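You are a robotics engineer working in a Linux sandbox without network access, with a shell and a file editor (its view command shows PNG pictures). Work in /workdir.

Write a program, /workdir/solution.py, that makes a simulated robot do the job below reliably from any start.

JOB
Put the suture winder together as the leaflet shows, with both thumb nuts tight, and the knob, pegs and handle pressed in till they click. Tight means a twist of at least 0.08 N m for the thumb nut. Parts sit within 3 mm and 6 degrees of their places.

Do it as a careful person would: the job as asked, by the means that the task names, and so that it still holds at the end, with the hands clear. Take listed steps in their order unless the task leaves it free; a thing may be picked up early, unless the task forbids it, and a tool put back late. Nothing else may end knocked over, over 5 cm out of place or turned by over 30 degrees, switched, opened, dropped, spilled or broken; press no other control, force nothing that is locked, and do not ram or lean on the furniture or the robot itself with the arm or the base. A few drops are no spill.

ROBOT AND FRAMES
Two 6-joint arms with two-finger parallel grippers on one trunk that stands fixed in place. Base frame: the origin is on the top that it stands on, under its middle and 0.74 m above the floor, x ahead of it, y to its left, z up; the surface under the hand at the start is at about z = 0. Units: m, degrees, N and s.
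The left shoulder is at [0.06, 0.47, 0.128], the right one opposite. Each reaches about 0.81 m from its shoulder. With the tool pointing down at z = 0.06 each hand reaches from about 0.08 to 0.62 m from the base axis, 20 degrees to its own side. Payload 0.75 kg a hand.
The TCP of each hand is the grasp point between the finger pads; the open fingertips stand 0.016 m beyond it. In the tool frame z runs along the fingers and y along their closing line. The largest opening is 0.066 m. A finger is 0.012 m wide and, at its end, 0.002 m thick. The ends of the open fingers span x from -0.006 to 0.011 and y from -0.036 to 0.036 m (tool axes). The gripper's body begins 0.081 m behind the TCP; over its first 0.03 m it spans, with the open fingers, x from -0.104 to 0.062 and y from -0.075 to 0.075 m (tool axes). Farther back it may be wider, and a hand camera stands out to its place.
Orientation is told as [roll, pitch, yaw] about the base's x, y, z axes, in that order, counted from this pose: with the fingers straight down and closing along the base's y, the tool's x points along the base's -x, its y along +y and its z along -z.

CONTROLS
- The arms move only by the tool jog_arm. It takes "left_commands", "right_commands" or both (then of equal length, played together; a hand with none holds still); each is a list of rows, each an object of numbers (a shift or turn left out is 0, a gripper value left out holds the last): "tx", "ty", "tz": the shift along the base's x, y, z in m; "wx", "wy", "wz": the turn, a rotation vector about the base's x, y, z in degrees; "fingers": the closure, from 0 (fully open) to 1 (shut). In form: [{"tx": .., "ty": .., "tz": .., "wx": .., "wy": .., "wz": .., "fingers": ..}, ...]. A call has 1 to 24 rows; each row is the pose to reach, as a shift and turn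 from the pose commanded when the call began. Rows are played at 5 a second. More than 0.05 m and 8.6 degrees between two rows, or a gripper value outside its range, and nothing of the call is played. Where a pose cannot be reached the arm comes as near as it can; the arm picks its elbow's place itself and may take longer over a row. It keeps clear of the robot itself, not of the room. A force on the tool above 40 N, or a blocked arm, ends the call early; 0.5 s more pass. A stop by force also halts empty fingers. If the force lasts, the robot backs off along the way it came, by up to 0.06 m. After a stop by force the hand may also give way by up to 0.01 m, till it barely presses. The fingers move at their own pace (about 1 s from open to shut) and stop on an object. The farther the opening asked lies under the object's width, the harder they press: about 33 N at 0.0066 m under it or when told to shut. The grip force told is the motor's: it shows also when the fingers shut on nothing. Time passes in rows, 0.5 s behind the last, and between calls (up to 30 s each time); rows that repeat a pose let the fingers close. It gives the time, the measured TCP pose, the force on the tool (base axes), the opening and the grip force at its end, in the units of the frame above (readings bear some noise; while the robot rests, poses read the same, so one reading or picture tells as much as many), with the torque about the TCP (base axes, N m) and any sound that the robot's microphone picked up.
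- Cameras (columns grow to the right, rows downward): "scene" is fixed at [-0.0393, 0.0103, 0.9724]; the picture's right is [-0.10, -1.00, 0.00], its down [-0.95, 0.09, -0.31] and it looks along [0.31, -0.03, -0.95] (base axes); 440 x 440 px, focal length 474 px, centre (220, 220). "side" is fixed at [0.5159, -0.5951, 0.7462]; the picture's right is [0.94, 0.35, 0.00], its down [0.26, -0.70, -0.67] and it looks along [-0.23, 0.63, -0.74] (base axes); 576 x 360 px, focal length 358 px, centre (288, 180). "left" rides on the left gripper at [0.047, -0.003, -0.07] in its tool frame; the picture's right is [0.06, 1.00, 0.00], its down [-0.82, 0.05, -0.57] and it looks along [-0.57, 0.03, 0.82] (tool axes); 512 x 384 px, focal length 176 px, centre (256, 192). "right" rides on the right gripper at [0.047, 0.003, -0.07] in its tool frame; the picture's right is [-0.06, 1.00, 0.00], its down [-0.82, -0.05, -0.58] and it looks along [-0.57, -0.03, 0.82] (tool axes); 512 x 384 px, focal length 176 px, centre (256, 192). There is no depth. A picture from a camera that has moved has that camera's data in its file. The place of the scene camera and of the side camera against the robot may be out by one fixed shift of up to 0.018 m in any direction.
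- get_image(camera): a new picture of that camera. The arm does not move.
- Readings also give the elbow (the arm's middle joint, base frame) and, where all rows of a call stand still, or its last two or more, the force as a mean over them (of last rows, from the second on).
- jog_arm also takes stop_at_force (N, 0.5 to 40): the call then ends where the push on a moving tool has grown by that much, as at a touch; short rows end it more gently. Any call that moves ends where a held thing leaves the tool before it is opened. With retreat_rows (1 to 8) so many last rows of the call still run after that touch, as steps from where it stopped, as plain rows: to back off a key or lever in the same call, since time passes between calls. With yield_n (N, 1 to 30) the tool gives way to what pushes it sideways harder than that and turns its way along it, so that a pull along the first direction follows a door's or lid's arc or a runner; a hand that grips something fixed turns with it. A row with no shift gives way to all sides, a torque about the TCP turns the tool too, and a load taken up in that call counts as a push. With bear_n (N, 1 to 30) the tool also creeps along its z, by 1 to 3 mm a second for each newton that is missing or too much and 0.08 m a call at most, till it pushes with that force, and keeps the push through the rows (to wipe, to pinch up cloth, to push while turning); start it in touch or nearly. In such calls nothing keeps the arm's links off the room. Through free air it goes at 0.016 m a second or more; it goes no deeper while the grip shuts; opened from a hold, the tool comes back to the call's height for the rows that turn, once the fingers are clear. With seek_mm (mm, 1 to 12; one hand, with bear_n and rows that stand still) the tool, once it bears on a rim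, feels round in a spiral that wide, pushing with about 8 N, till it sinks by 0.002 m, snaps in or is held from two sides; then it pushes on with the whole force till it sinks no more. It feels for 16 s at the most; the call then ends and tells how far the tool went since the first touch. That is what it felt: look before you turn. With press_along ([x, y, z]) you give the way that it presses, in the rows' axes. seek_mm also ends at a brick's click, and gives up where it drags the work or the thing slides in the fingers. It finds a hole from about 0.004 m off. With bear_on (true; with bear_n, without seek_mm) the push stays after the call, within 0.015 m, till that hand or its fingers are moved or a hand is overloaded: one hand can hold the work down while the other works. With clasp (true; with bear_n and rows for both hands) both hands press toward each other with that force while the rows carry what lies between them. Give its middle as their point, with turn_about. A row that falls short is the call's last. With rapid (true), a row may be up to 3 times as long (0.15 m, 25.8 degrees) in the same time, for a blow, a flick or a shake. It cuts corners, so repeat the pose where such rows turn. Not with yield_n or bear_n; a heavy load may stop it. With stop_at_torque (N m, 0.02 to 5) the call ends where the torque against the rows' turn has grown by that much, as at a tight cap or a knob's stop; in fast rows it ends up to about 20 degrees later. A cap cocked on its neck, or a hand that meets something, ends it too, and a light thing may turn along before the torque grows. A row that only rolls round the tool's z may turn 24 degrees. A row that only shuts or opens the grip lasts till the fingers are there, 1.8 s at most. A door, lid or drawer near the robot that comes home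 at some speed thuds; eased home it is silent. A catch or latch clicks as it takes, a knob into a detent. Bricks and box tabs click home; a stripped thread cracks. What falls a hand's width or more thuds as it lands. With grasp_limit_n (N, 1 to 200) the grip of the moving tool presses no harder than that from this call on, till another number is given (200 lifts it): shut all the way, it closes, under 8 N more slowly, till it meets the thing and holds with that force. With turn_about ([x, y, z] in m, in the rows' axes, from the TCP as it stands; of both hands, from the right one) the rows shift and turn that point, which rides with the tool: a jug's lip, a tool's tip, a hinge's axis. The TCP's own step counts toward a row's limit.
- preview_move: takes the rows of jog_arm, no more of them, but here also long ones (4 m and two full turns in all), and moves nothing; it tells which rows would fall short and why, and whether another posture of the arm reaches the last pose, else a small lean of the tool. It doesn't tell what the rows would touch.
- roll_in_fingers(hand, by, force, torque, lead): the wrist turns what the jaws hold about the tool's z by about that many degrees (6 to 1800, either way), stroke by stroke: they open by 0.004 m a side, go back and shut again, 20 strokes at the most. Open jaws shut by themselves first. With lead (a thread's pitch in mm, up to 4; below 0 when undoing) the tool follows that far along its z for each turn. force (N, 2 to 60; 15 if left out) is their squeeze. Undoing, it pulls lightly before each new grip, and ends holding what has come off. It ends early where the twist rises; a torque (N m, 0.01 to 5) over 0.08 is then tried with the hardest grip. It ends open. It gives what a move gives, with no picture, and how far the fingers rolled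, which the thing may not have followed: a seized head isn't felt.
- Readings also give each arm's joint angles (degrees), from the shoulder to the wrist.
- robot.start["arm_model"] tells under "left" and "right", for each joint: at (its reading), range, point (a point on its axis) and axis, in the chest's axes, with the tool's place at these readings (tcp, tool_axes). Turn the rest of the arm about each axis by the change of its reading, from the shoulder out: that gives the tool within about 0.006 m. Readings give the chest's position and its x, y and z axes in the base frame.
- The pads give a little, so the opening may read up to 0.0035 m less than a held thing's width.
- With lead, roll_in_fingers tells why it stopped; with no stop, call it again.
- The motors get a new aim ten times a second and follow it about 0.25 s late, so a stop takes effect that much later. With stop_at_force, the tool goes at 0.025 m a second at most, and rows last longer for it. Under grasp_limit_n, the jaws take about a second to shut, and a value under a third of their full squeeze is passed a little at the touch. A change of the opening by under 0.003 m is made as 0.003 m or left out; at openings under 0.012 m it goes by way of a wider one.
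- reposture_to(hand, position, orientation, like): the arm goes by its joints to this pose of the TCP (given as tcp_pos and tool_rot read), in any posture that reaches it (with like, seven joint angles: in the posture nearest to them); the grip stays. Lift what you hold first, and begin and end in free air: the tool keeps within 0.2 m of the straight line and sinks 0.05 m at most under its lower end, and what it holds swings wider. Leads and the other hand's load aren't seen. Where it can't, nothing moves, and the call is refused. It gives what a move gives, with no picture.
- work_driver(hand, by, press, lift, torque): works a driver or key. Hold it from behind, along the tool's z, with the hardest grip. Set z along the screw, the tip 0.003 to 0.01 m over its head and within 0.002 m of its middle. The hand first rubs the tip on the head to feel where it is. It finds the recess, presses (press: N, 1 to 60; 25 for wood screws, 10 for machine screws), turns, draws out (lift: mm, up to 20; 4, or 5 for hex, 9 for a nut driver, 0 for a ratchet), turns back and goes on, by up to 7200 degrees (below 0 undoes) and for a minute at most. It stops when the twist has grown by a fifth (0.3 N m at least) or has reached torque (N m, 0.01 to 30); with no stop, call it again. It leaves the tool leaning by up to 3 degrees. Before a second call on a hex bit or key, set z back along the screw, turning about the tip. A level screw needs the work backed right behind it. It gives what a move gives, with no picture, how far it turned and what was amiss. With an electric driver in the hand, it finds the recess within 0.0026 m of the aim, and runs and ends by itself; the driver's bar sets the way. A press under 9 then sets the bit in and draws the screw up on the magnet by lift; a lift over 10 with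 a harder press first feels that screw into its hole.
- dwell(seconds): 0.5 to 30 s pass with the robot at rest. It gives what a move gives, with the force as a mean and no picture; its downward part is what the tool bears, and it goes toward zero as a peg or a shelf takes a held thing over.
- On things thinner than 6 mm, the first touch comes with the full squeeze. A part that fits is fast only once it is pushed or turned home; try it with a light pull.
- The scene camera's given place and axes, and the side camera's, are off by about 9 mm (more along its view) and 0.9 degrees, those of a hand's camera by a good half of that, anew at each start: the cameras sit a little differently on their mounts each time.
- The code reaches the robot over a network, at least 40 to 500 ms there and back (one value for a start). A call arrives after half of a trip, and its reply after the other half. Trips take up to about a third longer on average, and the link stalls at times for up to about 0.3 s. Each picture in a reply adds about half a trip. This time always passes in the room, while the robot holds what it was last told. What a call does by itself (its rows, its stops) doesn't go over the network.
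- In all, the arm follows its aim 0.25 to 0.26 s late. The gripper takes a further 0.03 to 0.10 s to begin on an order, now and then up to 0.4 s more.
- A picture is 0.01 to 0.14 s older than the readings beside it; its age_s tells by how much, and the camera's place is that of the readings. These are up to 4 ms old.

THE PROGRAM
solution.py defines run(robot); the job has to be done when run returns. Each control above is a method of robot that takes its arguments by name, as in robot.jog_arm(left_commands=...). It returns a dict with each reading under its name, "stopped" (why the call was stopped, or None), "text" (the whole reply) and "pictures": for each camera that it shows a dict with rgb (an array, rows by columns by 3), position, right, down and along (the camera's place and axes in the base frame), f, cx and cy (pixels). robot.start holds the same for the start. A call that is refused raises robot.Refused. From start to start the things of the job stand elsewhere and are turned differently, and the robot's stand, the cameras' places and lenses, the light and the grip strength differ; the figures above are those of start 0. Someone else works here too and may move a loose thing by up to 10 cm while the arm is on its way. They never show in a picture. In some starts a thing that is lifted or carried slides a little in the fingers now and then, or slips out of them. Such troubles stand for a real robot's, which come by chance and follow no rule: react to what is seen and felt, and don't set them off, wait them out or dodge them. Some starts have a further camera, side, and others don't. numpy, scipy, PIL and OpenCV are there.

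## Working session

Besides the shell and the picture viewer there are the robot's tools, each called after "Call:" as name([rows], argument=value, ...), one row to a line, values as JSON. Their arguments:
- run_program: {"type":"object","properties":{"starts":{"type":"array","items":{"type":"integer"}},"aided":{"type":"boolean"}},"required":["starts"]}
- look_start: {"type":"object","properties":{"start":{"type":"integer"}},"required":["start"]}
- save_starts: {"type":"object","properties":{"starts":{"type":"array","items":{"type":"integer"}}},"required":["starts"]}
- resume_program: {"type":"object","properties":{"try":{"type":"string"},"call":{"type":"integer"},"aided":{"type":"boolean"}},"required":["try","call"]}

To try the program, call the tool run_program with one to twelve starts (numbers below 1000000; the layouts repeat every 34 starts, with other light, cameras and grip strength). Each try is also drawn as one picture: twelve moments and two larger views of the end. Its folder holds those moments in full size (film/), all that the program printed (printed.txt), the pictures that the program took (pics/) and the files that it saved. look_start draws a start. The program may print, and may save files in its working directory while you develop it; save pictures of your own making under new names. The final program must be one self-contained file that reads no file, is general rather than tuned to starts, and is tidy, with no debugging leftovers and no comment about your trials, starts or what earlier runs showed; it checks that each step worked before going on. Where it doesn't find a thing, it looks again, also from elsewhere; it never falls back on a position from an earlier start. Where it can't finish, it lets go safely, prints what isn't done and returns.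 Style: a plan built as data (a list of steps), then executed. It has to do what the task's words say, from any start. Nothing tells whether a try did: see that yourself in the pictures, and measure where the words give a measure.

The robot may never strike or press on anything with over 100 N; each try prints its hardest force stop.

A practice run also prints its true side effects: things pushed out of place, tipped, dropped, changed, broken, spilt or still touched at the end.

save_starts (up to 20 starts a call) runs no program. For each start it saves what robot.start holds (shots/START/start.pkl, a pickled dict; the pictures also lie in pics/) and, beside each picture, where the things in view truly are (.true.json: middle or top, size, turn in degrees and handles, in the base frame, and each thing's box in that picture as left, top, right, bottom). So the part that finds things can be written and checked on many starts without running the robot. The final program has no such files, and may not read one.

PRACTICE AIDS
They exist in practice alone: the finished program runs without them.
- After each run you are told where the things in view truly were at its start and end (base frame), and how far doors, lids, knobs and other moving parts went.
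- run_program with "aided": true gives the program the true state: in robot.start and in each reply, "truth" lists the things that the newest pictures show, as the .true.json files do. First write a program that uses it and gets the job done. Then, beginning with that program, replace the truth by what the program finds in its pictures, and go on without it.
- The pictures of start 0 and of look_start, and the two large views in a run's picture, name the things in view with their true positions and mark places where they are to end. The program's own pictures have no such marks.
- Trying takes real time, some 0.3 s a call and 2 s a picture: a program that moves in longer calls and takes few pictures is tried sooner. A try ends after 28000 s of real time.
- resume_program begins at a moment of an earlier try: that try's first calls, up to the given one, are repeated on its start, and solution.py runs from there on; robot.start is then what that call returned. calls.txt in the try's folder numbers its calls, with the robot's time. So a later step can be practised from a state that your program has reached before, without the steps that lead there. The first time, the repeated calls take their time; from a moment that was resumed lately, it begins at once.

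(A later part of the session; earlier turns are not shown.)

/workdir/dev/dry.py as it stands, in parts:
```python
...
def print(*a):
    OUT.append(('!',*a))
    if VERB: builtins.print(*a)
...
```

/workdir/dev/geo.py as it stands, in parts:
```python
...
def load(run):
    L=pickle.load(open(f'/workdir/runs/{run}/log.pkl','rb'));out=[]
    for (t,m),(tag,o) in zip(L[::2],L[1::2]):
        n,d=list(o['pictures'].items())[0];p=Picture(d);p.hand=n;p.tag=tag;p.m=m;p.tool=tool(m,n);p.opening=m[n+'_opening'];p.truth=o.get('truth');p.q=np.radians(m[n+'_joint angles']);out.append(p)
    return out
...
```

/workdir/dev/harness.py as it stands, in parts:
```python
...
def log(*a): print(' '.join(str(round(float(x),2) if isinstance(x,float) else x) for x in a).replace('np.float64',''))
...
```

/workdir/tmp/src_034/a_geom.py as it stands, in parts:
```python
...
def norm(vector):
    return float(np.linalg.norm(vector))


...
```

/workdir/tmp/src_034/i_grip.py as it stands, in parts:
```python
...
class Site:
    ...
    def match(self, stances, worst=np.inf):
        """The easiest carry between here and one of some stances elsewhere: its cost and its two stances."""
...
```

```bash
cd /workdir && grep -h "seek" runs/03[245]_*/calls.txt | cut -c1-330 | head -8; python3 - <<'E'
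import pickle,glob,collections,re
C=collections.Counter()
for f in sorted(glob.glob('runs/03[0135]_*/log.pkl')):
    try: L=pickle.load(open(f,'rb'))
    except Exception as e: print(f,e);continue
    if f.endswith('033_start41/log.pkl'): print(type(L), L.keys() if hasattr(L,'keys') else len(L))
    break
E
sed -n 1,64p dev/harness.py | cut -c1-220
```

```text
# dev only: call counting, state snapshots, truth seeding
class Proxy:
    def __init__(s,r,n=0): s.r=r;s.n=n;s.start=r.start;s.Refused=r.Refused;s.log=[];s.tag='';s.time=0
    def __getattr__(s,k):
        f=getattr(s.r,k)
        def g(**a):
            s.n+=1;o=f(**a);s.last=o;s.time=o.get('time',s.time)
            s.log.append((s.n,s.tag,k,a,{x:y for x,y in o.items() if x not in('pictures',)}));return o
        return g
def get_state(w):
    nm=lambda p:None if p is None else getattr(p,'name',None) or p.hand
    return dict(n=w.robot.n,cov=w.belief.covariance.copy(),things={n:(t.known,nm(t.parent),t.local.copy(),{k:v for k,v in vars(t).items() if isinstance(v,(bool,int,float,str))}) for n,t in w.things.items()},
        arms={n:dict(err=a.errors.angles.copy(),play=a.play.angles.copy(),cam=a.camera.local.copy(),held=nm(a.held),rest={k:getattr(a,k) for k in('joints','aim','opening','told_mount','extra_lags','gains')}) for n,a in w
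def set_state(w,S):
    look={**w.things,**w.arms,None:None};w.belief.covariance=S['cov'].copy()
    for n,(k,p,l,x) in S['things'].items(): t=w.things[n];vars(t).update(x);t.known,t.parent,t.local=k,look[p],l.copy()
    for n,d in S['arms'].items():
        a=w.arms[n];a.errors.angles=d['err'].copy();a.play.angles=d['play'].copy();a.camera.local=d['cam'].copy();a.held=look[d['held']]
        for k,v in d['rest'].items(): setattr(a,k,v.copy() if hasattr(v,'copy') else v)
    w.robot.n=S['n']
def snap(w,tag):
    pickle.dump(get_state(w),open(f'state_{tag}.pkl','wb'));open('snaps.txt','a').write(f'{tag}@{w.robot.n} ')
def resumed(robot,path,start):
    r=Proxy(robot);r.start=pickle.load(open(f'/workdir/shots/{start%34}/start.pkl','rb'));w=World(r);set_state(w,pickle.load(open(path,'rb')));return w
SHOTS=[]
_shoot=World.shoot
def shoot_logged(self,arm):
    sh=_shoot(self,arm)
    if isinstance(self.robot,Proxy): SHOTS.append((self.robot.tag,arm.hand,sh.picture.rgb.astype(np.uint8),sh.picture.told,sh.picture.f,get_state(self)))
    return sh
World.shoot=shoot_logged
def save_logs(w): pickle.dump(dict(shots=SHOTS,calls=w.robot.log),open('log.pkl','wb'))
def start_no(): return int(os.getcwd().split('start')[-1].split('_')[0])
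def seed_truth(w,s):
    TF=true_frames(truth(s%34))
    for n,T in TF.items(): w.things[n].put(None,T,spread_of((.5,.5,.1),(.05,.05,.5)))
    if 'leaflet' not in TF: w.things['leaflet'].put(None,at_mm(-300,0,0,rz(90*DEG)),spread_of(1,1))
    B=w.things['block'].frame()
    if 'first peg' not in TF: w.things['first peg'].put(None,B@at_mm(0,0,7),spread_of(1,1))
    if 'second peg' not in TF:
        x=carry(inverse(B),w.things['first peg'].middle())[0]
        w.things['second peg'].put(None,B@at_mm(0 if abs(x)>.02 else -45,0,7),spread_of(1,1))
def old_shot(entry):
    """(world, shot) as they were when a logged picture was taken"""
    tag,hand,rgb,told,f,S=entry;fk=Fake(0);w=World(Proxy(fk));set_state(w,S)
    data=dict(rgb=rgb,f=f,cx=256,cy=192,position=told[:3,3],right=told[:3,0],down=told[:3,1],along=told[:3,2])
    a=w.arms[hand];p=Picture(data);p.balance(a.gains);return w,Shot(a,p,a.joints,a.opening,w.robot_parts(a))
exec(open('/workdir/dev/fake.py').read())
def begin(robot):
    w=World(Proxy(robot))
    for a in w.arms.values(): a.take_aim(np.r_[a.joints[0],PARKED[a.hand][1:5],a.joints[5]])
    for a in w.arms.values(): w.park(a)
    seed_truth(w,start_no())
    for a in w.arms.values():
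        sg=SIDES[a.hand]
        for k,(f,lean) in enumerate(((-90,0),(0,30),(170,15),(60,30))):
            q=w.viewpoint(a,w.things['base'].middle(),.25,f*sg*DEG,lean*DEG)
            if q is None: continue
            w.travel(a,q);sh=w.shoot(a);w.measure_fingers(sh);w.measure(sh,w.things['base'])
        w.park(a)
    return w
def brief(o,h):
    return '%s F%s op%.1f ff%.0f | %s'%((np.array(o[h+'_tcp_pos'])*1000).round(1),np.array(o.get(h+'_mean force',o[h+'_force'])).round(1),o[h+'_opening']*1000,o[h+'_finger_force'],o['stopped'])
def log(*a): print(' '.join(str(round(float(x),2) if isinstance(x,float) else x) for x in a).replace('np.float64',''))
```

```bash
cd /workdir && head -5 runs/034_start42/calls.txt | cut -c1-200; python3 - <<'E'
import pickle,glob,collections,re
import numpy as np
C=collections.Counter()
for f in sorted(glob.glob('runs/03[0135]_*/log.pkl')):
    try: L=pickle.load(open(f,'rb'))
    except Exception as e: print(f,e);continue
    for n,tag,k,a,o in L['calls']:
        if 'seek_mm' in a:
            w=[v for x,v in o.items() if 'first touch' in x]
            print(f[5:17],tag,(np.array(w[0])*1e3).round(1) if w else None,re.sub(r'stopped in row \d+ \(\w+ hand\): ','',str(o['stopped']))[:130],'|',o.get('heard'))
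E
```

```text
1 1.1 s reposture_to
2 2.4 s reposture_to
3 4.9 s jog_arm
4 7.5 s jog_arm
5 7.7 s get_image
030_start0/l roller [ -0.9   1.  -26.1] it sank and bears again, or is held from two sides; the commanded pose is now the measured one | None
030_start0/l winding wheel [-0.2 -0.3 -7.9] it sank and bears again, or is held from two sides; the commanded pose is now the measured one | None
030_start0/l crank wheel [ -3.8   0.2 -39.5] it sank and bears again, or is held from two sides; the commanded pose is now the measured one | None
030_start0/l handle [ 0.6 -0.7 -8. ] it sank and bears again, or is held from two sides; the commanded pose is now the measured one | None
030_start15/ roller [ 0.6  1.1 -9.5] it sank and bears again, or is held from two sides; the commanded pose is now the measured one | None
030_start15/ roller [  0.8   4.  -25.9] it sank and bears again, or is held from two sides; the commanded pose is now the measured one | None
030_start17/ knob [-8.  -1.3 -0.2] it sank and bears again, or is held from two sides; the commanded pose is now the measured one | None
030_start17/ roller [  0.6  -2.3 -25.7] it sank and bears again, or is held from two sides; the commanded pose is now the measured one | None
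030_start23/ winding wheel [  0.2  -0.5 -11.3] it sank and bears again, or is held from two sides; the commanded pose is now the measured one | None
030_start23/ handle [-4.8 -3.6 -9.6] it sank and bears again, or is held from two sides; the commanded pose is now the measured one | None
030_start26/ second nut [ 1.3  1.5 -6.1] it sank and bears again, or is held from two sides; the commanded pose is now the measured one | None
030_start5/l roller [  0.6  -3.8 -26.2] it sank and bears again, or is held from two sides; the commanded pose is now the measured one | None
030_start6/l knob [-5.   7.6 -0.1] it sank and bears again, or is held from two sides; the commanded pose is now the measured one | None
030_start9/l reel [ -0.2   1.7 -63.4] it sank and bears again, or is held from two sides; the commanded pose is now the measured one | None
030_start9/l roller [ -2.3   0.9 -25.8] it sank and bears again, or is held from two sides; the commanded pose is now the measured one | None
030_start9/l winding wheel [ -0.2  -2.  -28.8] it sank and bears again, or is held from two sides; the commanded pose is now the measured one | None
030_start9/l crank wheel [-0.1  0.7 -0.2] the force on the tool passed its limit at 40 N (the readings are from after the stop); the commanded pose is now the measured one | None
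031_start10/ winding wheel [  1.7   1.  -28.3] it sank and bears again, or is held from two sides; the commanded pose is now the measured one | None
031_start13/ roller [ -3.5  -0.3 -15.9] it sank and bears again, or is held from two sides; the commanded pose is now the measured one | None
031_start13/ handle [-2.5  6.6 -8.4] it sank and bears again, or is held from two sides; the commanded pose is now the measured one | None
031_start16/ winding wheel [ -1.4  -0.2 -28.7] it sank and bears again, or is held from two sides; the commanded pose is now the measured one | None
031_start20/ axle [-6.5  5.5  1.6] None | None
031_start20/ knob [ 9.7  4.4 -0.2] it sank and bears again, or is held from two sides; the commanded pose is now the measured one | None
031_start21/ knob [-0.5  6.7 -5.6] it sank and bears again, or is held from two sides; the commanded pose is now the measured one | None
031_start22/ knob [-2.5  9.7  0.2] it sank and bears again, or is held from two sides; the commanded pose is now the measured one | None
031_start22/ roller [ -2.2  -1.5 -25.9] it sank and bears again, or is held from two sides; the commanded pose is now the measured one | None
031_start22/ handle [-8.1  0.9 -9.5] it sank and bears again, or is held from two sides; the commanded pose is now the measured one | None
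031_start24/ roller [ 7.1 -1.2 -5.1] None | None
031_start24/ roller [ -0.4  -0.2 -13.6] it sank and bears again, or is held from two sides; the commanded pose is now the measured one | None
031_start8/l winding wheel [ -2.  -1. -29.] it sank and bears again, or is held from two sides; the commanded pose is now the measured one | None
031_start8/l crank wheel [ -0.2  -1.7 -28.8] it sank and bears again, or is held from two sides; the commanded pose is now the measured one | None
033_start29/ winding wheel [ -1.2  -1.8 -29. ] it sank and bears again, or is held from two sides; the commanded pose is now the measured one | None
033_start29/ crank wheel [ 0.5  2.5 -3.1] None | None
033_start29/ handle [ 0.5  1.9 -9.5] it sank and bears again, or is held from two sides; the commanded pose is now the measured one | None
033_start38/ roller [ -0.7   2.4 -26. ] it sank and bears again, or is held from two sides; the commanded pose is now the measured one | None
033_start38/ crank wheel [ -0.9  -1.1 -28.7] it sank and bears again, or is held from two sides; the commanded pose is now the measured one | None
033_start39/ roller [  0.2  -4.1 -25.9] it sank and bears again, or is held from two sides; the commanded pose is now the measured one | None
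033_start39/ winding wheel [ -0.7   0.  -12.3] it sank and bears again, or is held from two sides; the commanded pose is now the measured one | None
033_start39/ handle [-3.   2.1 -9.7] it sank and bears again, or is held from two sides; the commanded pose is now the measured one | None
033_start40/ knob [-5.3 10.5  0.1] it sank and bears again, or is held from two sides; the commanded pose is now the measured one | None
033_start41/ second peg [-0.3 -3.4 -0.8] None | None
033_start43/ axle [ 6.8 -0.9  2.4] it sank and bears again, or is held from two sides; the commanded pose is now the measured one | None
033_start55/ roller [ -1.4   1.6 -26. ] it sank and bears again, or is held from two sides; the commanded pose is now the measured one | None
035_start2/l winding wheel [ -1.   -1.2 -29. ] it sank and bears again, or is held from two sides; the commanded pose is now the measured one | None
035_start4/l roller [ -3.9   2.  -25.6] it sank and bears again, or is held from two sides; the commanded pose is now the measured one | None
035_start6/l knob [-4.1  5.7 -2.5] None | None
035_start6/l knob [-4.4 11.  15. ] it sank and bears again, or is held from two sides; the commanded pose is now the measured one | None
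035_start6/l roller [10.3  0.5 -0.1] None | None
035_start6/l roller [ -2.3  -0.1 -25.7] it sank and bears again, or is held from two sides; the commanded pose is now the measured one | None
```

```bash
cd /workdir && python3 - <<'E' | cut -c1-330
import pickle,glob,collections,re
import numpy as np
for f in ['runs/033_start42','runs/035_start4','runs/035_start6']:
    L=pickle.load(open(f+'/log.pkl','rb'))['calls']
    gaps=[i for i in range(1,len(L)) if L[i][0]-L[i-1][0]>1]
    print(f,len(L),gaps[:6])
    if not gaps: continue
    i=gaps[0]
    for n,tag,k,a,o in L[i-7:i+1]:
        h='left' if 'left_commands' in a or a.get('hand')=='left' or a.get('camera')=='left' else 'right'
        rows=a.get(h+'_commands')
        print(n,tag,k,h,len(rows) if rows else '', {x:round(y,3) for x,y in rows[-1].items()} if rows else '',o.get(h+'_tcp_pos'),o.get(h+'_tool_rot'),o.get(h+'_joint angles'),o.get('stopped'))
        extra=[l for l in o['text'].split('\n') if not re.match(r'(left|right|chest|time|stops so)',l)]
        if extra: print('      ',' | '.join(extra)[:300])
E
```

```text
runs/033_start42 200 []
runs/035_start4 733 [260, 274, 298]
254 axle get_image left   None None None None
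       taken
255 axle jog_arm left 6 {'tx': -0.005, 'ty': 0.001, 'tz': -0.008, 'wx': -0.033, 'wy': 0.239, 'wz': 0.705} [0.1961, 0.4839, 0.042] [-18.4, 13.7, -53.9] [-3.9, -11.7, 0.0, 145.5, -1.4, 68.9, -54.9] None
256 axle jog_arm left 8 {'tx': -0.002, 'ty': 0.0, 'tz': -0.001, 'wx': -0.062, 'wy': 0.484, 'wz': -0.013} [0.1953, 0.4825, 0.042] [-18.3, 14.2, -52.5] [-3.7, -11.6, 0.0, 145.5, -1.2, 69.2, -53.3] None
257 axle jog_arm left 8 {'tx': -0.0, 'ty': 0.0, 'tz': -0.0, 'wx': -0.008, 'wy': 0.072, 'wz': 0.01} [0.1961, 0.4817, 0.0416] [-18.0, 14.3, -52.3] [-3.3, -11.6, 0.0, 145.5, -1.2, 68.9, -52.8] None
258 axle jog_arm left 8 {'tx': 0.0, 'ty': 0.0, 'tz': -0.0, 'wx': 0.012, 'wy': -0.076, 'wz': 0.012} [0.1968, 0.4834, 0.0412] [-18.1, 14.0, -52.4] [-4.0, -11.4, 0.0, 145.5, -1.3, 68.7, -53.5] None
259 axle jog_arm left 8 {'tx': 0.0, 'ty': 0.0, 'tz': -0.0, 'wx': 0.012, 'wy': -0.075, 'wz': 0.012} [0.1956, 0.4845, 0.0396] [-17.9, 14.2, -52.2] [-4.1, -11.4, 0.0, 145.9, -1.5, 68.2, -53.3] None
260 axle jog_arm left 8 {'tx': 0.0, 'ty': 0.0, 'tz': -0.0, 'wx': 0.009, 'wy': -0.057, 'wz': 0.013} [0.1947, 0.4844, 0.041] [-18.1, 14.2, -52.5] [-4.1, -11.7, 0.0, 145.9, -1.5, 68.7, -53.5] None
263 axle jog_arm left 13 {'tx': 0.026, 'ty': -0.025, 'tz': 0.033, 'wx': 48.717, 'wy': -6.157, 'wz': 69.857, 'fingers': 0.0} [0.2183, 0.4608, 0.0704] [29.1, 15.9, 34.3] [13.9, -5.3, 0.0, 135.6, -8.4, 81.7, 47.7] None
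runs/035_start6 457 [311]
305 knob jog_arm left 9 {'tx': -0.07, 'ty': 0.116, 'tz': 0.087, 'wx': 8.846, 'wy': -4.634, 'wz': -45.271} [0.3014, 0.4625, 0.3204] [-0.2, -3.1, -0.9] [1.7, -21.6, 0.0, 93.9, 0.1, 104.6, 0.7] None
306 knob jog_arm right 14 {'tx': -0.093, 'ty': -0.13, 'tz': 0.027, 'wx': -28.323, 'wy': -3.192, 'wz': 50.621} [0.3098, -0.1316, 0.0928] [7.7, -3.6, -17.8] [54.0, 11.2, 0.0, 102.6, -1.1, 57.8, 72.0] None
307 knob jog_arm right 13 {'tx': -0.104, 'ty': -0.09, 'tz': -0.036, 'wx': -12.336, 'wy': 22.493, 'wz': 77.434} [0.2052, -0.2199, 0.0636] [6.3, 20.7, 60.7] [56.5, 9.7, 0.0, 113.5, 4.9, 77.9, -5.0] None
308 knob get_image right   None None None None
       taken
309 knob jog_arm right 10 {'tx': 0.002, 'ty': 0.007, 'tz': -0.033, 'wx': 0.817, 'wy': -0.995, 'wz': -0.523} [0.2046, -0.2179, 0.0364] [6.2, 19.0, 60.2] [56.7, 11.9, 0.0, 116.2, 5.4, 71.4, -5.1] None
310 knob jog_arm right 11 {'tx': 0.025, 'ty': -0.023, 'tz': -0.005, 'wx': 1.943, 'wy': -1.157, 'wz': -1.69} [0.2288, -0.2345, 0.031] [7.0, 16.9, 58.9] [51.2, 11.4, 0.0, 117.9, 5.0, 68.6, -9.4] None
311 knob jog_arm right 10 {'tx': -0.026, 'ty': 0.022, 'tz': -0.006, 'wx': -2.658, 'wy': 1.454, 'wz': 1.612} [0.2141, -0.2224, 0.0314] [4.9, 19.0, 59.4] [55.6, 12.6, 0.0, 116.3, 3.9, 70.5, -4.9] None
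314 knob jog_arm left 2 {'tx': 0.003, 'ty': -0.001, 'tz': -0.003, 'wx': 0.118, 'wy': 0.754, 'wz': 0.252} [0.3009, 0.4629, 0.324] [0.0, -3.8, -0.9] [1.7, -21.9, 0.0, 93.5, 0.0, 104.7, 0.8] None
```

```bash
cd /workdir && cat src/e_kin.py | sed -n 1,75p; python3 - <<'E' | cut -c1-250
import pickle,numpy as np
np.set_printoptions(suppress=True,precision=1,linewidth=200)
for f,lo,hi in(('runs/035_start4',245,275),('runs/035_start6',300,325)):
    for tag,hand,rgb,told,ff,S in pickle.load(open(f+'/log.pkl','rb'))['shots']:
        if lo<S['n']<hi:
            a=S['arms'][hand];print(S['n'],hand,np.degrees(a['rest']['joints']),np.degrees(a['rest']['aim']),np.degrees(a['err']))
E
grep -n -B12 -m1 "refused" runs/035_start6/dev.txt | cut -c1-200
```

```text
# ---------------------------------------------------------------- the arms' links and joints

SIDES = {"left": 1, "right": -1}
SHOULDERS = {hand: np.array([0.06, 0.47 * side, 0.1282]) for hand, side in SIDES.items()}
UPPER_ARM, FOREARM, WRIST = np.array([0.06, 0, 0.3]), 0.3, 0.2
JOINT_AXES = (2, 1, 1, 2, 1, 2)
LOWEST = np.radians([-170, -60, 24, -150, 14, -168])
HIGHEST = np.radians([170, 68, 160, 150, 121, 168])
TOOL_DOWN = np.diag([-1.0, 1.0, -1.0])


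def chain(hand, joints):
    """Points on the six joint axes, the axes, and the tool's pose; joints may be a stack of postures."""
    joints = np.asarray(joints)
    point, rotation = np.broadcast_to(SHOULDERS[hand], joints.shape[:-1] + (3,)), np.eye(3)
    points, axes = [], []
    for k, (axis, link) in enumerate(zip(JOINT_AXES, (0 * EZ, UPPER_ARM, 0 * EZ, FOREARM * EZ, 0 * EZ, WRIST * EZ))):
        rotation = rotation @ about(axis, joints[..., k])
        points.append(point)
        axes.append(rotation[..., axis])
        point = point + rotation @ link
    return np.stack(points, -2), np.stack(axes, -2), pose(point, rotation)


def forward(hand, joints):
    return chain(hand, joints)[2]


def jacobian(hand, joints, point=None):
    """Velocity of a point that rides with the tool, and the tool's turn, for each joint's turn."""
    points, axes, tool = chain(hand, joints)
    return np.vstack([np.cross(axes, (tool[:3, 3] if point is None else point) - points).T, axes.T])


def backward(hand, tool):
    """The elbow-up posture for a tool pose, or for a stack of them; NaN beyond the arm's reach."""
    wrist = tool[..., :3, 3] - WRIST * tool[..., :3, 2] - SHOULDERS[hand]
    upper, bend = norm(UPPER_ARM), np.arctan2(UPPER_ARM[0], UPPER_ARM[2])
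    span = np.linalg.norm(wrist, axis=-1)
    waist = np.arctan2(wrist[..., 1], wrist[..., 0])
    with np.errstate(invalid="ignore"):
        shoulder = (np.arccos(wrist[..., 2] / span) - bend
                    - np.arccos((upper ** 2 + span ** 2 - FOREARM ** 2) / (2 * upper * span)))
        elbow = np.pi + bend - np.arccos((upper ** 2 + FOREARM ** 2 - span ** 2) / (2 * upper * FOREARM))
    left = (rz(waist) @ ry(shoulder + elbow)).swapaxes(-1, -2) @ tool[..., :3, :3]
    return np.stack([waist, shoulder, elbow, np.arctan2(left[..., 1, 2], left[..., 0, 2]),
                     np.arccos(left[..., 2, 2].clip(-1, 1)), np.arctan2(left[..., 2, 1], -left[..., 2, 0])], -1)


def leeway(joints):
    """How far (radians) a posture is from the nearest joint limit; negative if it can't be taken."""
    return np.nan_to_num(np.minimum(joints - LOWEST, HIGHEST - joints).min(-1), nan=-1)


def filled(radius, xs, ys, zs):
    """Balls (x, y, z, radius in m) that fill a box given in mm."""
    spans = [np.linspace(low + 0.7 * radius, high - 0.7 * radius, max(1, round((high - low) / radius)))
             for low, high in (xs, ys, zs)]
    return np.array([(*middle, radius) for middle in itertools.product(*spans)]) * MM


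def finger_balls():
    tip = Shape(finger_solids(1)[:1]).skin(3.5 * MM)[0]
    tip = tip[(tip[:, 2] > 0) | (np.arange(len(tip)) % 3 == 0)]
    return np.vstack([np.c_[tip, (FINGERTIP[2] - tip[:, 2]) / 20], filled(12, (-26, 26), (5, 25), (-81, -28))])


FINGER_BALLS = finger_balls()
BODY_BALLS = np.vstack([filled(20, (-26, 26), (-78, 78), (-118, -77)), filled(20, (-108, -30), (-28, 28), (-135, -77)),
                        filled(16, (30, 66), (-18, 18), (-95, -55)), filled(32, (-40, 40), (-36, 36), (-215, -111))])


def hand_balls(opening):
246 right [118.8  13.9  50.6   0.3 116.8  -2. ] [118.6  13.   51.5   0.2 116.1  -2.4] [ 0.6 -0.1  0.2 -0.3 -1.4  1.4]
250 left [ -0.8 -22.8 140.3  -1.5  75.5  21.4] [ -0.9 -24.4 140.3  -1.7  75.9  21.4] [ 0.1  0.2  0.1  1.5  1.8 -2. ]
252 left [  3.8 -11.5 141.5   1.2  73.8  60.4] [  5.9  -6.4 142.7   2.5  72.7  79.4] [ 0.1  0.2  0.1  1.5  1.8 -2. ]
254 left [  4.7 -10.7 144.7   1.2  69.7  60.8] [  6.5  -4.9 145.3   2.6  68.9  79.4] [ 0.1  0.1  0.1  1.5  1.8 -2. ]
265 left [ -20.6   -1.7  126.3    8.5   93.  -125.1] [ -19.6   -8.   134.7    9.3   83.1 -101.1] [ 0.1  0.1  0.1  1.5  1.7 -2. ]
268 left [  2.2 -13.5 141.2   1.   73.2  53.9] [  5.7  -8.  143.1   2.1  72.   80.2] [ 0.1  0.1  0.1  1.5  1.7 -2. ]
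270 left [  3.  -11.7 143.7   1.4  70.2  54.1] [  6.   -3.6 145.1   2.9  68.3  79.8] [ 0.1  0.1  0.1  1.5  1.7 -2. ]
308 right [ 56.6   9.5 113.8   5.   77.8  -5. ] [ 64.3  11.8 108.8   7.5  82.5  -0.2] [ 2.   0.8 -0.4 -5.  -2.5  5.5]
316 right [ 31.2  -1.  112.1  21.2  73.6 -36. ] [ 40.8  -3.  110.7  19.4  74.6 -28. ] [ 2.   0.9 -0.4 -5.  -2.5  5.5]
319 right [ 47.2   6.6 113.4   3.4  73.9  -7.4] [ 55.5   9.4 109.9   5.   78.5  -1.4] [ 2.   0.9 -0.4 -5.  -2.5  5.5]
321 right [ 47.3   9.1 117.9   3.2  68.3  -8.7] [ 56.2  11.6 114.6   4.8  72.2  -2.5] [ 2.   0.8 -0.4 -5.  -2.5  5.5]
181-   feed short 2.9 off 1.4 F [ -5. -11.   1.] op 22.6 
182-   feed short 2.0 off 1.1 F [-12. -23.   3.] op 22.6 
183-   feed short 0.4 off 1.1 F [-13. -25.   3.] op 22.6 
184-   press 4 0 short -0.2 off 1.2 F [ -6. -21.   3.] op 22.6 
185-   press 8 0 short -0.1 off 1.3 F [ -4. -22.   5.] op 22.6 
186-   press 12 0 short -0.1 off 1.1 F [ -1. -23.   8.] op 22.6 
187-   press 16 0 short -0.2 off 1.1 F [  1. -26.   7.] op 22.6 
188-   press 20 0 short -0.8 off 1.4 F [  2. -31.   5.] op 22.6 
189-   press 24 0 short -2.5 off 1.4 F [  2. -37.   5.] op 22.6 
190-Mishap with the knob: the knob doesn't click.
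191-   put down 0.24
192-   in hand ((0.35), (0.44)) [-0.38 -0.13 -0.18  0.01 -1.17 -0.13] ['base']
193:Mishap with the knob: the robot refused jog_arm (row 1 steps farther than a row can; nothing moved).
```

```bash
cd /workdir && python3 - <<'E' | cut -c1-360
import pickle,glob,collections,re
import numpy as np
C=collections.Counter();ex={}
for f in sorted(glob.glob('runs/03[0135]_*/log.pkl')):
    for n,tag,k,a,o in pickle.load(open(f,'rb'))['calls']:
        if k=='get_image': continue
        for l in o['text'].split('\n'):
            if not re.match(r'(left|right|chest|time|stops so)',l):
                key=re.sub(r'[-\d.]+','#',l)[:150];C[key]+=1;ex.setdefault(key,[]).append((f[5:17],n))
for k,v in C.most_common(30): print(v,k,ex[k][:4])
E
```

```text
312 hardest press of base, trunk or arm so far: # N [('031_start18/', 582), ('031_start18/', 583), ('031_start18/', 584), ('031_start18/', 585)]
142 heard: snap [('030_start0/l', 177), ('030_start0/l', 526), ('030_start0/l', 613), ('030_start11/', 155)]
46 stopped in row # (right hand): the torque grew by the amount asked; the commanded pose is now the measured one [('030_start0/l', 482), ('030_start14/', 354), ('030_start14/', 457), ('030_start17/', 375)]
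28 the right tool went since the first touch: [#, #, #] [('030_start0/l', 250), ('030_start0/l', 282), ('030_start0/l', 520), ('030_start17/', 229)]
24 stopped in row # (right hand): it sank and bears again, or is held from two sides; the commanded pose is now the measured one [('030_start0/l', 250), ('030_start0/l', 282), ('030_start0/l', 520), ('030_start17/', 229)]
23 stopped in row # (left hand): the torque grew by the amount asked; the commanded pose is now the measured one [('030_start0/l', 385), ('030_start11/', 349), ('030_start11/', 444), ('030_start15/', 385)]
21 the left tool went since the first touch: [#, #, #] [('030_start0/l', 206), ('030_start15/', 213), ('030_start15/', 228), ('030_start17/', 193)]
18 stopped in row # (left hand): it sank and bears again, or is held from two sides; the commanded pose is now the measured one [('030_start0/l', 206), ('030_start15/', 213), ('030_start15/', 228), ('030_start17/', 193)]
6 the left upper arm leant on something, up to # N [('031_start18/', 582), ('031_start18/', 583), ('035_start4/l', 324), ('035_start4/l', 325)]
3 stopped in row # (right hand): the held thing left the tool; the commanded pose is now the measured one [('030_start17/', 463), ('030_start6/l', 361), ('031_start25/', 289)]
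3 stopped in row # (right hand): the force on the tool passed its limit at # N (the readings are from after the stop); the commanded pose is now the mea [('030_start9/l', 254), ('031_start21/', 166), ('033_start34/', 180)]
2 stopped in row # (left hand): the held thing left the tool; the commanded pose is now the measured one [('030_start5/l', 386), ('033_start39/', 349)]
2 stopped in row # (left hand): the arm was blocked (upper arm on something outside); the commanded pose is now the measured one [('031_start18/', 582), ('035_start4/l', 324)]
1 stopped in row # (left hand): the force on the tool passed its limit at # N (the readings are from after the stop); the commanded pose is now the meas [('035_start6/l', 379)]
```

```bash
cd /workdir && python3 - <<'E' | cut -c1-300
import pickle,numpy as np
np.set_printoptions(suppress=True,precision=1,linewidth=200)
D=pickle.load(open('runs/035_start4/log.pkl','rb'))
for n,tag,k,a,o in D['calls']:
    if 247<=n<=254:
        h='left';rows=a.get(h+'_commands')
        print(n,k,len(rows) if rows else '', {x:round(y,3) for x,y in rows[-1].items()} if rows else '',o.get(h+'_tcp_pos'),o.get(h+'_tool_rot'),o.get(h+'_joint angles'),o.get('time'))
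D=pickle.load(open('runs/035_start6/log.pkl','rb'))
for tag,hand,rgb,told,ff,S in D['shots']:
    if 150<S['n']<310:
        a=S['arms']['right'];print(S['n'],hand,np.degrees(a['rest']['joints']),np.degrees(a['rest']['aim']-a['rest']['joints']))
E
```

```text
247 jog_arm   [0.3036, 0.4325, 0.3317] [-1.9, -1.9, -2.3] [7.3, -19.4, 0.0, 89.8, 1.8, 107.5, 5.5] 518.5
248 jog_arm   [0.3035, 0.4325, 0.3318] [-1.9, -1.9, -2.3] [7.3, -19.4, 0.0, 89.9, 1.8, 107.5, 5.5] 521.9
249 jog_arm 10 {'tx': -0.081, 'ty': 0.027, 'tz': -0.236, 'wx': -0.998, 'wy': 13.92, 'wz': -19.685, 'fingers': 0.0} [0.2195, 0.4625, 0.0947] [-6.2, 11.7, -22.3] [0.9, -22.7, 0.0, 140.2, 1.6, 75.6, -21.4] 524.5
250 get_image   None None None None
251 jog_arm 9 {'tx': -0.024, 'ty': 0.03, 'tz': -0.058, 'wx': -17.899, 'wy': 15.107, 'wz': -50.177, 'fingers': 0.515} [0.2067, 0.483, 0.0587] [-20.6, 12.4, -59.4] [-3.6, -11.6, 0.0, 141.6, -1.2, 73.9, -60.2] 530.3
252 get_image   None None None None
253 jog_arm 7 {'tx': -0.009, 'ty': 0.001, 'tz': -0.015, 'wx': -0.041, 'wy': 0.169, 'wz': 0.359} [0.1969, 0.4847, 0.0434] [-20.6, 12.2, -59.0] [-4.5, -10.9, 0.0, 144.7, -1.2, 70.0, -60.6] 532.5
254 get_image   None None None None
152 left [  5.4 -20.4  90.7   4.8 111.5   1.9] [-0.4 -1.  -1.1 -0.1  0.3 -0.4]
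154 left [  5.4 -20.4  90.7   4.8 111.5   1.9] [-0.4 -1.  -1.1 -0.1  0.3 -0.4]
157 left [  5.4 -20.4  90.7   4.8 111.5   1.9] [-0.4 -1.  -1.1 -0.1  0.3 -0.4]
159 left [  5.4 -20.4  90.7   4.8 111.5   1.9] [-0.4 -1.  -1.1 -0.1  0.3 -0.4]
163 left [  5.4 -20.4  90.7   4.8 111.5   1.9] [-0.4 -1.  -1.1 -0.1  0.3 -0.4]
165 left [  5.4 -20.4  90.7   4.8 111.5   1.9] [-0.4 -1.  -1.1 -0.1  0.3 -0.4]
172 left [  5.4 -20.4  90.7   4.8 111.5   1.9] [-0.4 -1.  -1.1 -0.1  0.3 -0.4]
176 right [ 57.6  19.3 101.3  40.2  51.2  92.8] [ 0.1 -0.2  0.1  0.2 -0.2  0.2]
178 right [ 59.4  22.8 100.9  42.1  47.6  91.4] [ 0.1 -0.  -1.  -0.   0.1  0. ]
182 right [60.3 21.4 98.4 39.3 50.4 95.8] [-0.  -2.3 -0.8  0.3  0.1 -0.2]
185 left [50.6 26.9 87.6 29.3 37.1 98.4] [ 0.1 -0.3 -0.7  0.  -0.2 -0.2]
187 left [50.6 26.9 87.6 29.3 37.1 98.4] [ 0.1 -0.3 -0.7  0.  -0.2 -0.2]
198 left [  5.1 -19.7  90.    5.  111.9   1.8] [-0.1 -1.5 -0.5 -0.1  0.1 -0.4]
202 right [49.6 27.7 72.  12.9 69.2  3.9] [-0.1 -0.2 -1.   0.  -0.  -0.1]
204 right [36.2 41.7 64.9 45.7 80.8 72.1] [-0.2 -0.5 -0.3  0.5  0.  -0.1]
206 right [38.1 43.1 66.8 46.7 77.2 70.9] [ 0.1 -0.4  0.2  0.4 -0.4 -0.1]
210 right [39.1 41.2 66.4 46.4 78.  73.6] [-0.  -2.9 -0.7  0.2  0.4 -0. ]
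215 left [  40.9   34.9   80.9   64.1   57.8 -102.8] [ 0.3 -2.8  0.1  0.5 -0.5 -0.1]
217 left [  40.9   34.9   80.9   64.1   57.8 -102.8] [ 0.3 -2.8  0.1  0.5 -0.5 -0.1]
220 right [  41.    34.5   81.1   64.1   57.8 -102.6] [ 0.1 -2.4 -0.2  0.5 -0.5 -0.3]
222 right [  41.2   35.1   81.4   66.1   57.2 -104.5] [ 0.1 -0.2 -0.5  0.7 -0.2 -0.1]
229 right [  41.9   36.1   79.7   66.    56.6 -103.8] [ 0.9 -3.1 -0.5  1.  -0.3  0.3]
232 right [  42.8   36.1   80.3   67.    54.5 -106. ] [ 0.1 -1.7 -0.1  0.4 -0.2 -0.4]
237 right [  42.6   35.8   80.8   67.9   54.5 -106.9] [ 0.9 -3.  -0.7  1.2 -0.2 -0.2]
240 right [  44.1   34.8   79.    65.6   53.3 -101.4] [-0.  -1.6 -0.3  0.1 -0.1 -0.1]
247 right [  41.1   22.5  108.3   57.9   82.2 -139.3] [-0.2 -1.9 -0.3  0.5 -0.1 -0.2]
253 right [  49.    19.9   63.6   12.5   85.8 -134.8] [ 0.2 -2.6 -0.7 -0.2  0.1  0.2]
257 right [ 58.3  16.2  92.1  14.9  85.2 132.4] [ 0.1 -2.2 -0.1  0.1  0.1  0.1]
259 right [ 44.6  15.3 106.9  36.1  71.7  53.7] [-0.2 -2.   0.3  0.3 -0.6 -0.4]
264 right [  61.    20.2   86.2   10.8   89.5 -123.8] [ 0.2 -0.3 -0.6 -0.   0.1  0.1]
266 right [ 77.5  14.3 105.1 -15.5  70.2 -70.2] [ 0.3 -2.  -0.1 -0.2 -0.   0.4]
268 right [ 76.3  16.1 107.7 -16.5  65.3 -69.1] [-0.1  0.2 -0.1 -0.3 -0.1  0.3]
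272 right [ 75.9  14.4 106.5 -15.9  68.5 -71.2] [-0.1 -2.2 -0.7 -0.1  0.1 -0.1]
277 left [ 55.6  25.1  91.4   3.4  29.4 120.6] [-0.  -0.2 -0.7  0.  -0.7  0. ]
279 left [ 55.6  25.1  91.4   3.4  29.4 120.6] [-0.  -0.2 -0.7  0.  -0.7  0. ]
284 right [ 55.6  25.5  91.    3.5  29.1 120.5] [ 0.  -0.6 -0.3 -0.1 -0.5  0.1]
286 right [ 56.2  25.5  90.3   3.1  29.9 121.3] [ 0.2 -0.4 -0.5 -0.4 -0.1  0.4]
308 right [ 56.6   9.5 113.8   5.   77.8  -5. ] [ 7.7  2.3 -5.   2.5  4.7  4.8]
```

```bash
cd /workdir && python3 - <<'E' | cut -c1-260
import pickle,numpy as np
D=pickle.load(open('runs/035_start6/log.pkl','rb'))
for n,tag,k,a,o in D['calls']:
    if 286<=n<=307:
        h='right';rows=a.get(h+'_commands')
        print(n,k,len(rows) if rows else '', [round(y,3) for x,y in rows[-1].items()] if rows else '',o.get(h+'_tcp_pos'),o.get(h+'_tool_rot'),o.get(h+'_joint angles'),o.get(h+'_force'),o.get('time'))
E
sed -n 75,125p src/e_kin.py; grep -n -A12 "refused" runs/035_start6/dev.txt | head -5 | cut -c1-200
```

```text
286 get_image   None None None None None
287 jog_arm 3 [-0.001, 0.005, -0.002, -0.93, 0.157, -0.519] [0.3677, 0.0076, 0.0754] [28.5, 18.9, -63.0] [57.0, 26.4, 0.0, 89.1, 1.0, 30.8, 124.0] [-5.5, -10.3, -0.9] 651.3
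288 jog_arm 2 [0.003, -0.001, 0.0, -0.036, -0.121, -0.211] [0.3693, 0.0076, 0.0745] [28.4, 18.9, -62.9] [56.8, 26.5, 0.0, 89.0, 1.3, 30.8, 123.6] [-7.2, -9.5, -0.6] 652.7
289 jog_arm 7 [-0.001, 0.003, 0.027, 2.242, -1.442, 0.217] [0.3694, 0.0082, 0.0777] [28.6, 18.5, -63.1] [57.1, 26.4, 0.0, 88.4, 0.0, 31.5, 124.9] [2.3, 2.3, -6.3] 655.1
290 jog_arm 12 [-0.002, 0.005, -0.025, -1.648, 1.496, -0.134] [0.3683, 0.0138, 0.0776] [28.6, 19.3, -63.0] [57.3, 27.0, 0.0, 87.6, 1.0, 31.4, 124.5] [-4.2, -7.8, 1.3] 658.5
291 jog_arm 3 [-0.001, 0.004, -0.001, -0.536, -0.068, 0.158] [0.3676, 0.0175, 0.076] [28.8, 18.6, -63.0] [57.9, 27.7, 0.0, 86.7, -0.6, 31.7, 126.0] [-6.1, -12.4, -0.8] 660.1
292 jog_arm 3 [-0.002, 0.004, 0.001, 0.171, 0.311, -0.135] [0.3652, 0.0213, 0.0762] [28.2, 18.7, -63.2] [58.2, 28.1, 0.0, 85.8, -0.4, 32.6, 126.4] [-5.3, -11.1, 0.9] 661.7
293 jog_arm 3 [0.0, 0.003, 0.001, -0.199, -0.298, 0.178] [0.3651, 0.0223, 0.0765] [27.9, 18.1, -63.2] [58.4, 28.5, 0.0, 84.9, -1.2, 33.8, 126.9] [-11.6, -22.9, 2.6] 663.3
294 jog_arm 3 [-0.0, 0.003, 0.001, 0.571, 0.053, -0.116] [0.3654, 0.0242, 0.0763] [27.7, 18.2, -63.4] [58.5, 28.9, 0.0, 84.2, -1.0, 34.2, 127.0] [-12.7, -25.2, 2.8] 664.9
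295 jog_arm 4 [-0.007, 0.002, -0.001, -0.852, 0.536, 0.49] [0.3652, 0.0247, 0.0762] [27.7, 17.9, -63.5] [58.6, 29.0, 0.0, 84.0, -1.6, 34.4, 127.6] [-6.4, -21.3, 2.9] 666.7
296 jog_arm 4 [-0.006, 0.006, 0.002, 0.573, 0.045, 0.597] [0.3649, 0.0247, 0.0763] [27.4, 17.9, -63.4] [58.6, 29.0, 0.0, 83.7, -1.1, 34.9, 127.0] [-3.6, -21.9, 5.1] 668.5
297 jog_arm 4 [-0.006, 0.005, 0.002, 0.569, 0.063, 0.596] [0.3648, 0.0246, 0.0765] [27.4, 17.8, -63.4] [58.6, 29.0, 0.0, 83.8, -1.3, 34.9, 127.2] [-0.7, -22.8, 7.7] 670.3
298 jog_arm 4 [-0.006, 0.005, 0.002, 0.576, 0.063, 0.591] [0.3648, 0.0247, 0.0765] [27.5, 17.8, -63.3] [58.6, 29.0, 0.0, 83.8, -1.4, 34.8, 127.2] [0.6, -26.4, 7.4] 672.1
299 jog_arm 4 [-0.007, 0.005, 0.002, 0.566, 0.067, 0.594] [0.3644, 0.0252, 0.0763] [27.5, 18.0, -63.5] [58.7, 29.0, 0.0, 83.8, -1.3, 34.6, 127.4] [2.2, -31.1, 5.3] 673.9
300 jog_arm 4 [-0.007, 0.006, 0.002, 0.545, 0.048, 0.635] [0.3636, 0.0267, 0.0765] [27.5, 18.5, -63.5] [58.7, 29.1, 0.0, 83.8, -0.8, 34.4, 127.3] [1.9, -36.8, 4.7] 675.6
301 jog_arm 2 [0.037, -0.03, -0.009, -2.64, 0.048, -3.765] [0.399, 0.0001, 0.0729] [27.1, 16.5, -66.9] [54.6, 29.4, 0.0, 83.4, -2.1, 35.8, 126.8] [1.2, 0.6, 0.3] 677.6
302 jog_arm   [0.3992, -0.0003, 0.0725] [27.0, 16.5, -66.9] [54.6, 29.4, 0.0, 83.5, -2.1, 35.8, 126.8] [0.9, 1.4, 1.7] 679.0
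303 jog_arm   [0.3993, -0.0008, 0.072] [26.9, 16.4, -66.9] [54.6, 29.5, 0.0, 83.5, -2.1, 35.8, 126.8] [1.1, 1.9, 0.6] 681.4
304 jog_arm   [0.3989, -0.0011, 0.0712] [26.8, 16.3, -67.0] [54.6, 29.5, 0.0, 83.6, -2.1, 35.8, 126.8] [0.7, 0.6, 0.9] 685.0
305 jog_arm   [0.3989, -0.0014, 0.0707] [26.8, 16.3, -67.0] [54.5, 29.5, 0.0, 83.6, -2.1, 35.9, 126.8] [-0.5, 0.5, 0.9] 687.7
306 jog_arm 14 [-0.093, -0.13, 0.027, -28.323, -3.192, 50.621] [0.3098, -0.1316, 0.0928] [7.7, -3.6, -17.8] [54.0, 11.2, 0.0, 102.6, -1.1, 57.8, 72.0] [8.0, 9.0, -1.6] 691.7
307 jog_arm 13 [-0.104, -0.09, -0.036, -12.336, 22.493, 77.434] [0.2052, -0.2199, 0.0636] [6.3, 20.7, 60.7] [56.5, 9.7, 0.0, 113.5, 4.9, 77.9, -5.0] [5.8, 7.3, -2.7] 695.3
def hand_balls(opening):
    finger = FINGER_BALLS + [0, opening / 2, 0, 0]
    return np.vstack([finger, finger * [1, -1, 1, 1], BODY_BALLS])


UPPER_ARM_BALLS = np.array([(0, 0, z, 36) for z in range(90, 270, 30)] + [(0, y, 292, 22) for y in (-36, 0, 36)]
                           + [(60, 0, 300, 58)]) * MM


def arm_balls(hand, joints, in_hand):
    """Middles and radii of balls that cover the arm and the given balls (tool axes) in its hand."""
    points, _, tool = chain(hand, joints)
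    upper = pose(points[..., 1, :], rz(joints[..., 0]) @ ry(joints[..., 1]))
    elbow, wrist = points[..., 2:3, :], points[..., 4:5, :]
    forearm = elbow + np.linspace(0, 1, 9)[1:, None] * (wrist - elbow)
    middles = np.concatenate([carry(tool, in_hand[:, :3]), carry(upper, UPPER_ARM_BALLS[:, :3]), forearm], -2)
    return middles, np.r_[in_hand[:, 3], UPPER_ARM_BALLS[:, 3], np.full(8, 0.045)]


class Obstacles:
    """Surface points of things and, as balls, the fixtures and the other arm."""

    FIXTURES = np.array([(0, 0, z, 0.06 if z < 0.1 else 0.045) for z in np.arange(0.02, 0.8, 0.03)])
    FEET = np.array([(x + dx, y, z, radius) for x, y, _ in SHOULDERS.values()
                     for dx, z, radius in ((0, -0.16, 0.2), (0, 0.06, 0.075), (0, 0.12, 0.075), (-0.14, 0, 0.08))])
    WALLS = np.array([(-0.36, -0.568), (0.715, 0.568)])

    def __init__(self, points, other_arm=np.zeros((0, 4))):
        sparse = points[np.unique((points / 0.008).round() @ [1e6, 1e3, 1], return_index=True)[1]]
        self.fine, self.coarse = (cKDTree(p, balanced_tree=False, compact_nodes=False) for p in (points, sparse))
        self.balls = np.vstack([self.FIXTURES, other_arm])

    def gaps(self, middles, radii, far=0.02):
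        """The least gap, up to `far`, between each set of balls and anything else."""
        big = radii > 0.011
        walls = np.minimum(middles[..., :2] - self.WALLS[0], self.WALLS[1] - middles[..., :2]).min(-1)
        near = np.minimum(middles[..., 2], radii + 4 * (walls - radii))
        for tree, own in ((self.fine, ~big), (self.coarse, big & (radii < 0.025)), (self.coarse, radii >= 0.025)):
            if own.any():
                found = tree.query(middles[..., own, :], distance_upper_bound=radii[own].max() + far)[0]
                near[..., own] = np.minimum(near[..., own], found)
        gaps = np.minimum((near - radii).min(-1), far)
        some = big | (np.arange(len(radii)) % 16 == 0)
        for balls, own in ((self.balls, some), (self.FEET, some & (radii < 0.035))):
            apart = cdist(middles[..., own, :].reshape(-1, 3), balls[:, :3]) - balls[:, 3]
            gaps = np.minimum(gaps, (apart.min(1).reshape(*np.shape(gaps), -1) - radii[own]).min(-1))
        return gaps
193:Mishap with the knob: the robot refused jog_arm (row 1 steps farther than a row can; nothing moved).
194:And then: the robot refused jog_arm (row 1 steps farther than a row can; nothing moved).
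195-find knob 1 [(2.09,[220,-223,14]),(0.28,[364,40,67]),(0.28,[364,40,67])]
196-  twins [1.67, 1.73]
197-   bracing 1.55 left
```

```bash
cd /workdir && python3 - <<'E' | cut -c1-200
import pickle,numpy as np,glob
np.set_printoptions(suppress=True,precision=0,linewidth=200)
for f in sorted(glob.glob('runs/03[0135]_*/log.pkl')):
    C=[c for c in pickle.load(open(f,'rb'))['calls'] if c[1]=='knob' and c[2]=='jog_arm']
    for i,(n,tag,k,a,o) in enumerate(C):
        if 'left_commands' in a and 'right_commands' in a and len(a['left_commands'])==2:
            j=i-1
            while 'left_commands' in C[j][3] and 'right_commands' in C[j][3]: j-=1
            s=f[5:16]+' steps %d'%(i-1-j)
            for h in('left','right'):
                r=a[h+'_commands'][-1];cmd=np.array([r['tx'],r['ty'],r['tz']])*1e3;mv=(np.array(o[h+'_tcp_pos'])-C[i-1][4][h+'_tcp_pos'])*1e3
                s+=' | %s cmd %3.0f moved %3.0f F %3.0f'%(h[0],np.linalg.norm(cmd),np.linalg.norm(mv),np.linalg.norm(C[i-1][4][h+'_force']))
            print(s,'gap %.0f'%(1e3*np.linalg.norm(np.array(C[i-1][4]['left_tcp_pos'])-C[i-1][4]['right_tcp_pos'])),C[i-1][4].get('heard'))
E
```

```text
030_start0/ steps 1 | l cmd  12 moved   0 F   7 | r cmd   8 moved   0 F  37 gap 57 None
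030_start0/ steps 3 | l cmd  32 moved   1 F  18 | r cmd  20 moved   0 F  26 gap 55 snap
030_start11 steps 3 | l cmd  20 moved   0 F  23 | r cmd  26 moved   0 F  19 gap 59 snap
030_start14 steps 4 | l cmd  39 moved   0 F  29 | r cmd  24 moved   1 F  21 gap 80 snap
030_start15 steps 3 | l cmd  21 moved   1 F  28 | r cmd  32 moved   0 F  16 gap 79 snap
030_start17 steps 3 | l cmd  27 moved   0 F  21 | r cmd  20 moved   0 F  16 gap 80 snap
030_start23 steps 3 | l cmd  21 moved   0 F  27 | r cmd  17 moved   0 F  27 gap 75 snap
030_start26 steps 3 | l cmd  23 moved   0 F  29 | r cmd  16 moved   0 F  26 gap 79 snap
030_start4/ steps 2 | l cmd  19 moved   0 F  16 | r cmd  11 moved   0 F  26 gap 73 snap
030_start5/ steps 2 | l cmd   6 moved   0 F  15 | r cmd   9 moved   0 F  23 gap 73 snap
030_start6/ steps 5 | l cmd  15 moved   0 F  22 | r cmd  40 moved   1 F  34 gap 81 snap
030_start7/ steps 4 | l cmd  33 moved   0 F  35 | r cmd  36 moved   1 F  24 gap 78 snap
030_start9/ steps 3 | l cmd  18 moved   0 F  35 | r cmd  34 moved   0 F  19 gap 79 snap
031_start10 steps 3 | l cmd   8 moved   0 F  21 | r cmd  19 moved   0 F  31 gap 63 snap
031_start13 steps 3 | l cmd  24 moved   0 F  23 | r cmd  19 moved   0 F  21 gap 71 snap
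031_start16 steps 3 | l cmd  13 moved   0 F  24 | r cmd  15 moved   0 F  33 gap 69 snap
031_start18 steps 2 | l cmd  13 moved   0 F  24 | r cmd  15 moved   0 F  16 gap 67 snap
031_start19 steps 3 | l cmd  21 moved   0 F  21 | r cmd  13 moved   0 F  37 gap 83 snap
031_start20 steps 3 | l cmd  32 moved   0 F  14 | r cmd  19 moved   0 F  30 gap 82 snap
031_start21 steps 5 | l cmd   0 moved   1 F   2 | r cmd   1 moved   0 F   6 gap 74 None
031_start21 steps 3 | l cmd  22 moved   0 F  24 | r cmd  18 moved   0 F  27 gap 72 snap
031_start22 steps 3 | l cmd  14 moved   0 F  25 | r cmd  22 moved   0 F  30 gap 68 snap
031_start24 steps 3 | l cmd  16 moved   1 F  20 | r cmd  15 moved   0 F  27 gap 72 snap
031_start25 steps 2 | l cmd   7 moved   1 F  19 | r cmd   7 moved   0 F  25 gap 82 snap
031_start27 steps 3 | l cmd  17 moved   0 F  25 | r cmd  19 moved   0 F  22 gap 72 snap
031_start8/ steps 2 | l cmd  13 moved   0 F  25 | r cmd  13 moved   0 F  24 gap 77 snap
033_start29 steps 3 | l cmd   9 moved   0 F  30 | r cmd  13 moved   0 F  22 gap 72 snap
033_start34 steps 2 | l cmd  22 moved   1 F  13 | r cmd  14 moved   0 F  36 gap 50 None
033_start34 steps 3 | l cmd   0 moved   0 F   7 | r cmd   0 moved   0 F  17 gap 50 snap
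033_start35 steps 3 | l cmd  21 moved   0 F  23 | r cmd  17 moved   0 F  30 gap 81 snap
033_start38 steps 2 | l cmd  19 moved   1 F  17 | r cmd  12 moved   1 F  20 gap 71 snap
033_start39 steps 3 | l cmd   6 moved   0 F  25 | r cmd  13 moved   0 F  23 gap 72 snap
033_start40 steps 3 | l cmd  11 moved   0 F  23 | r cmd  25 moved   1 F  31 gap 84 snap
033_start41 steps 3 | l cmd  23 moved   0 F  29 | r cmd  27 moved   1 F  18 gap 80 snap
033_start43 steps 4 | l cmd  26 moved   0 F  26 | r cmd  45 moved   0 F  25 gap 78 snap
033_start52 steps 3 | l cmd  20 moved   1 F  21 | r cmd  24 moved   0 F  37 gap 68 snap
033_start55 steps 3 | l cmd  21 moved   0 F  21 | r cmd  18 moved   0 F  22 gap 74 snap
033_start60 steps 2 | l cmd  15 moved   0 F  30 | r cmd  11 moved   0 F  18 gap 80 snap
035_start6/ steps 6 | l cmd  20 moved   5 F  20 | r cmd  49 moved  44 F  37 gap 97 None
```

```bash
cd /workdir && cat > tmp/miss.py <<'E'
import pickle,numpy as np,glob
from scipy.spatial.transform import Rotation as R
out=[]
for f in sorted(glob.glob('runs/03[013]_*/log.pkl')):
    cmd={}
    for n,tag,k,a,o in pickle.load(open(f,'rb'))['calls']:
        if k=='reposture_to': cmd[a['hand']]=(np.array(a['position']),R.from_euler('xyz',a['orientation'],degrees=True))
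        if k=='jog_arm':
            for h in('left','right'):
                if h+'_commands' in a and h in cmd:
                    r=a[h+'_commands'][-1];g=lambda *ks:np.array([r.get(x,0) for x in ks])
                    cmd[h]=(cmd[h][0]+g('tx','ty','tz'),R.from_rotvec(g('wx','wy','wz'),degrees=True)*cmd[h][1])
                    if not o['stopped'] and 'seek_mm' not in a:
                        d=np.linalg.norm(cmd[h][0]-o[h+'_tcp_pos'])*1e3;w=np.degrees((cmd[h][1]*R.from_euler('xyz',o[h+'_tool_rot'],degrees=True).inv()).magnitude())
                        out.append((d,w,f[5:16],n,tag,len(a[h+'_commands']),'left_commands' in a and 'right_commands' in a))
print(len(out))
one=[x for x in out if not x[6]]
for key in(0,1):
    print(np.percentile([x[key] for x in one],[50,90,99,99.9]).round(1))
    for x in sorted(one,key=lambda x:-x[key])[:12]: print('%.0f %.1f'%x[:2],*x[2:6])
E
python3 tmp/miss.py
```

```text
16641
[10.4 22.5 33.1 39.4]
274 45.4 031_start18 579 second peg 15
145 4.5 031_start18 581 second peg 18
48 3.9 031_start21 134 knob 10
48 4.0 033_start55 133 knob 9
45 4.1 031_start8/ 128 knob 5
45 3.9 031_start21 132 knob 2
45 3.8 031_start21 131 knob 5
44 3.7 031_start8/ 130 knob 9
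43 3.7 031_start25 524 handle 8
43 3.7 031_start20 137 knob 5
43 3.7 031_start13 128 knob 8
41 3.7 030_start5/ 210 roller 8
[1.5 2.8 3.5 4.1]
274 45.4 031_start18 579 second peg 15
34 4.6 031_start13 484 handle 4
32 4.6 031_start18 115 axle 10
145 4.5 031_start18 581 second peg 18
39 4.4 030_start15 259 winding wheel 11
39 4.4 031_start20 113 axle 13
21 4.4 033_start39 348 first nut 8
40 4.4 031_start18 165 knob 13
39 4.3 030_start15 257 winding wheel 13
30 4.2 030_start23 575 handle 4
35 4.2 030_start15 252 winding wheel 2
36 4.1 030_start15 265 winding wheel 7
```

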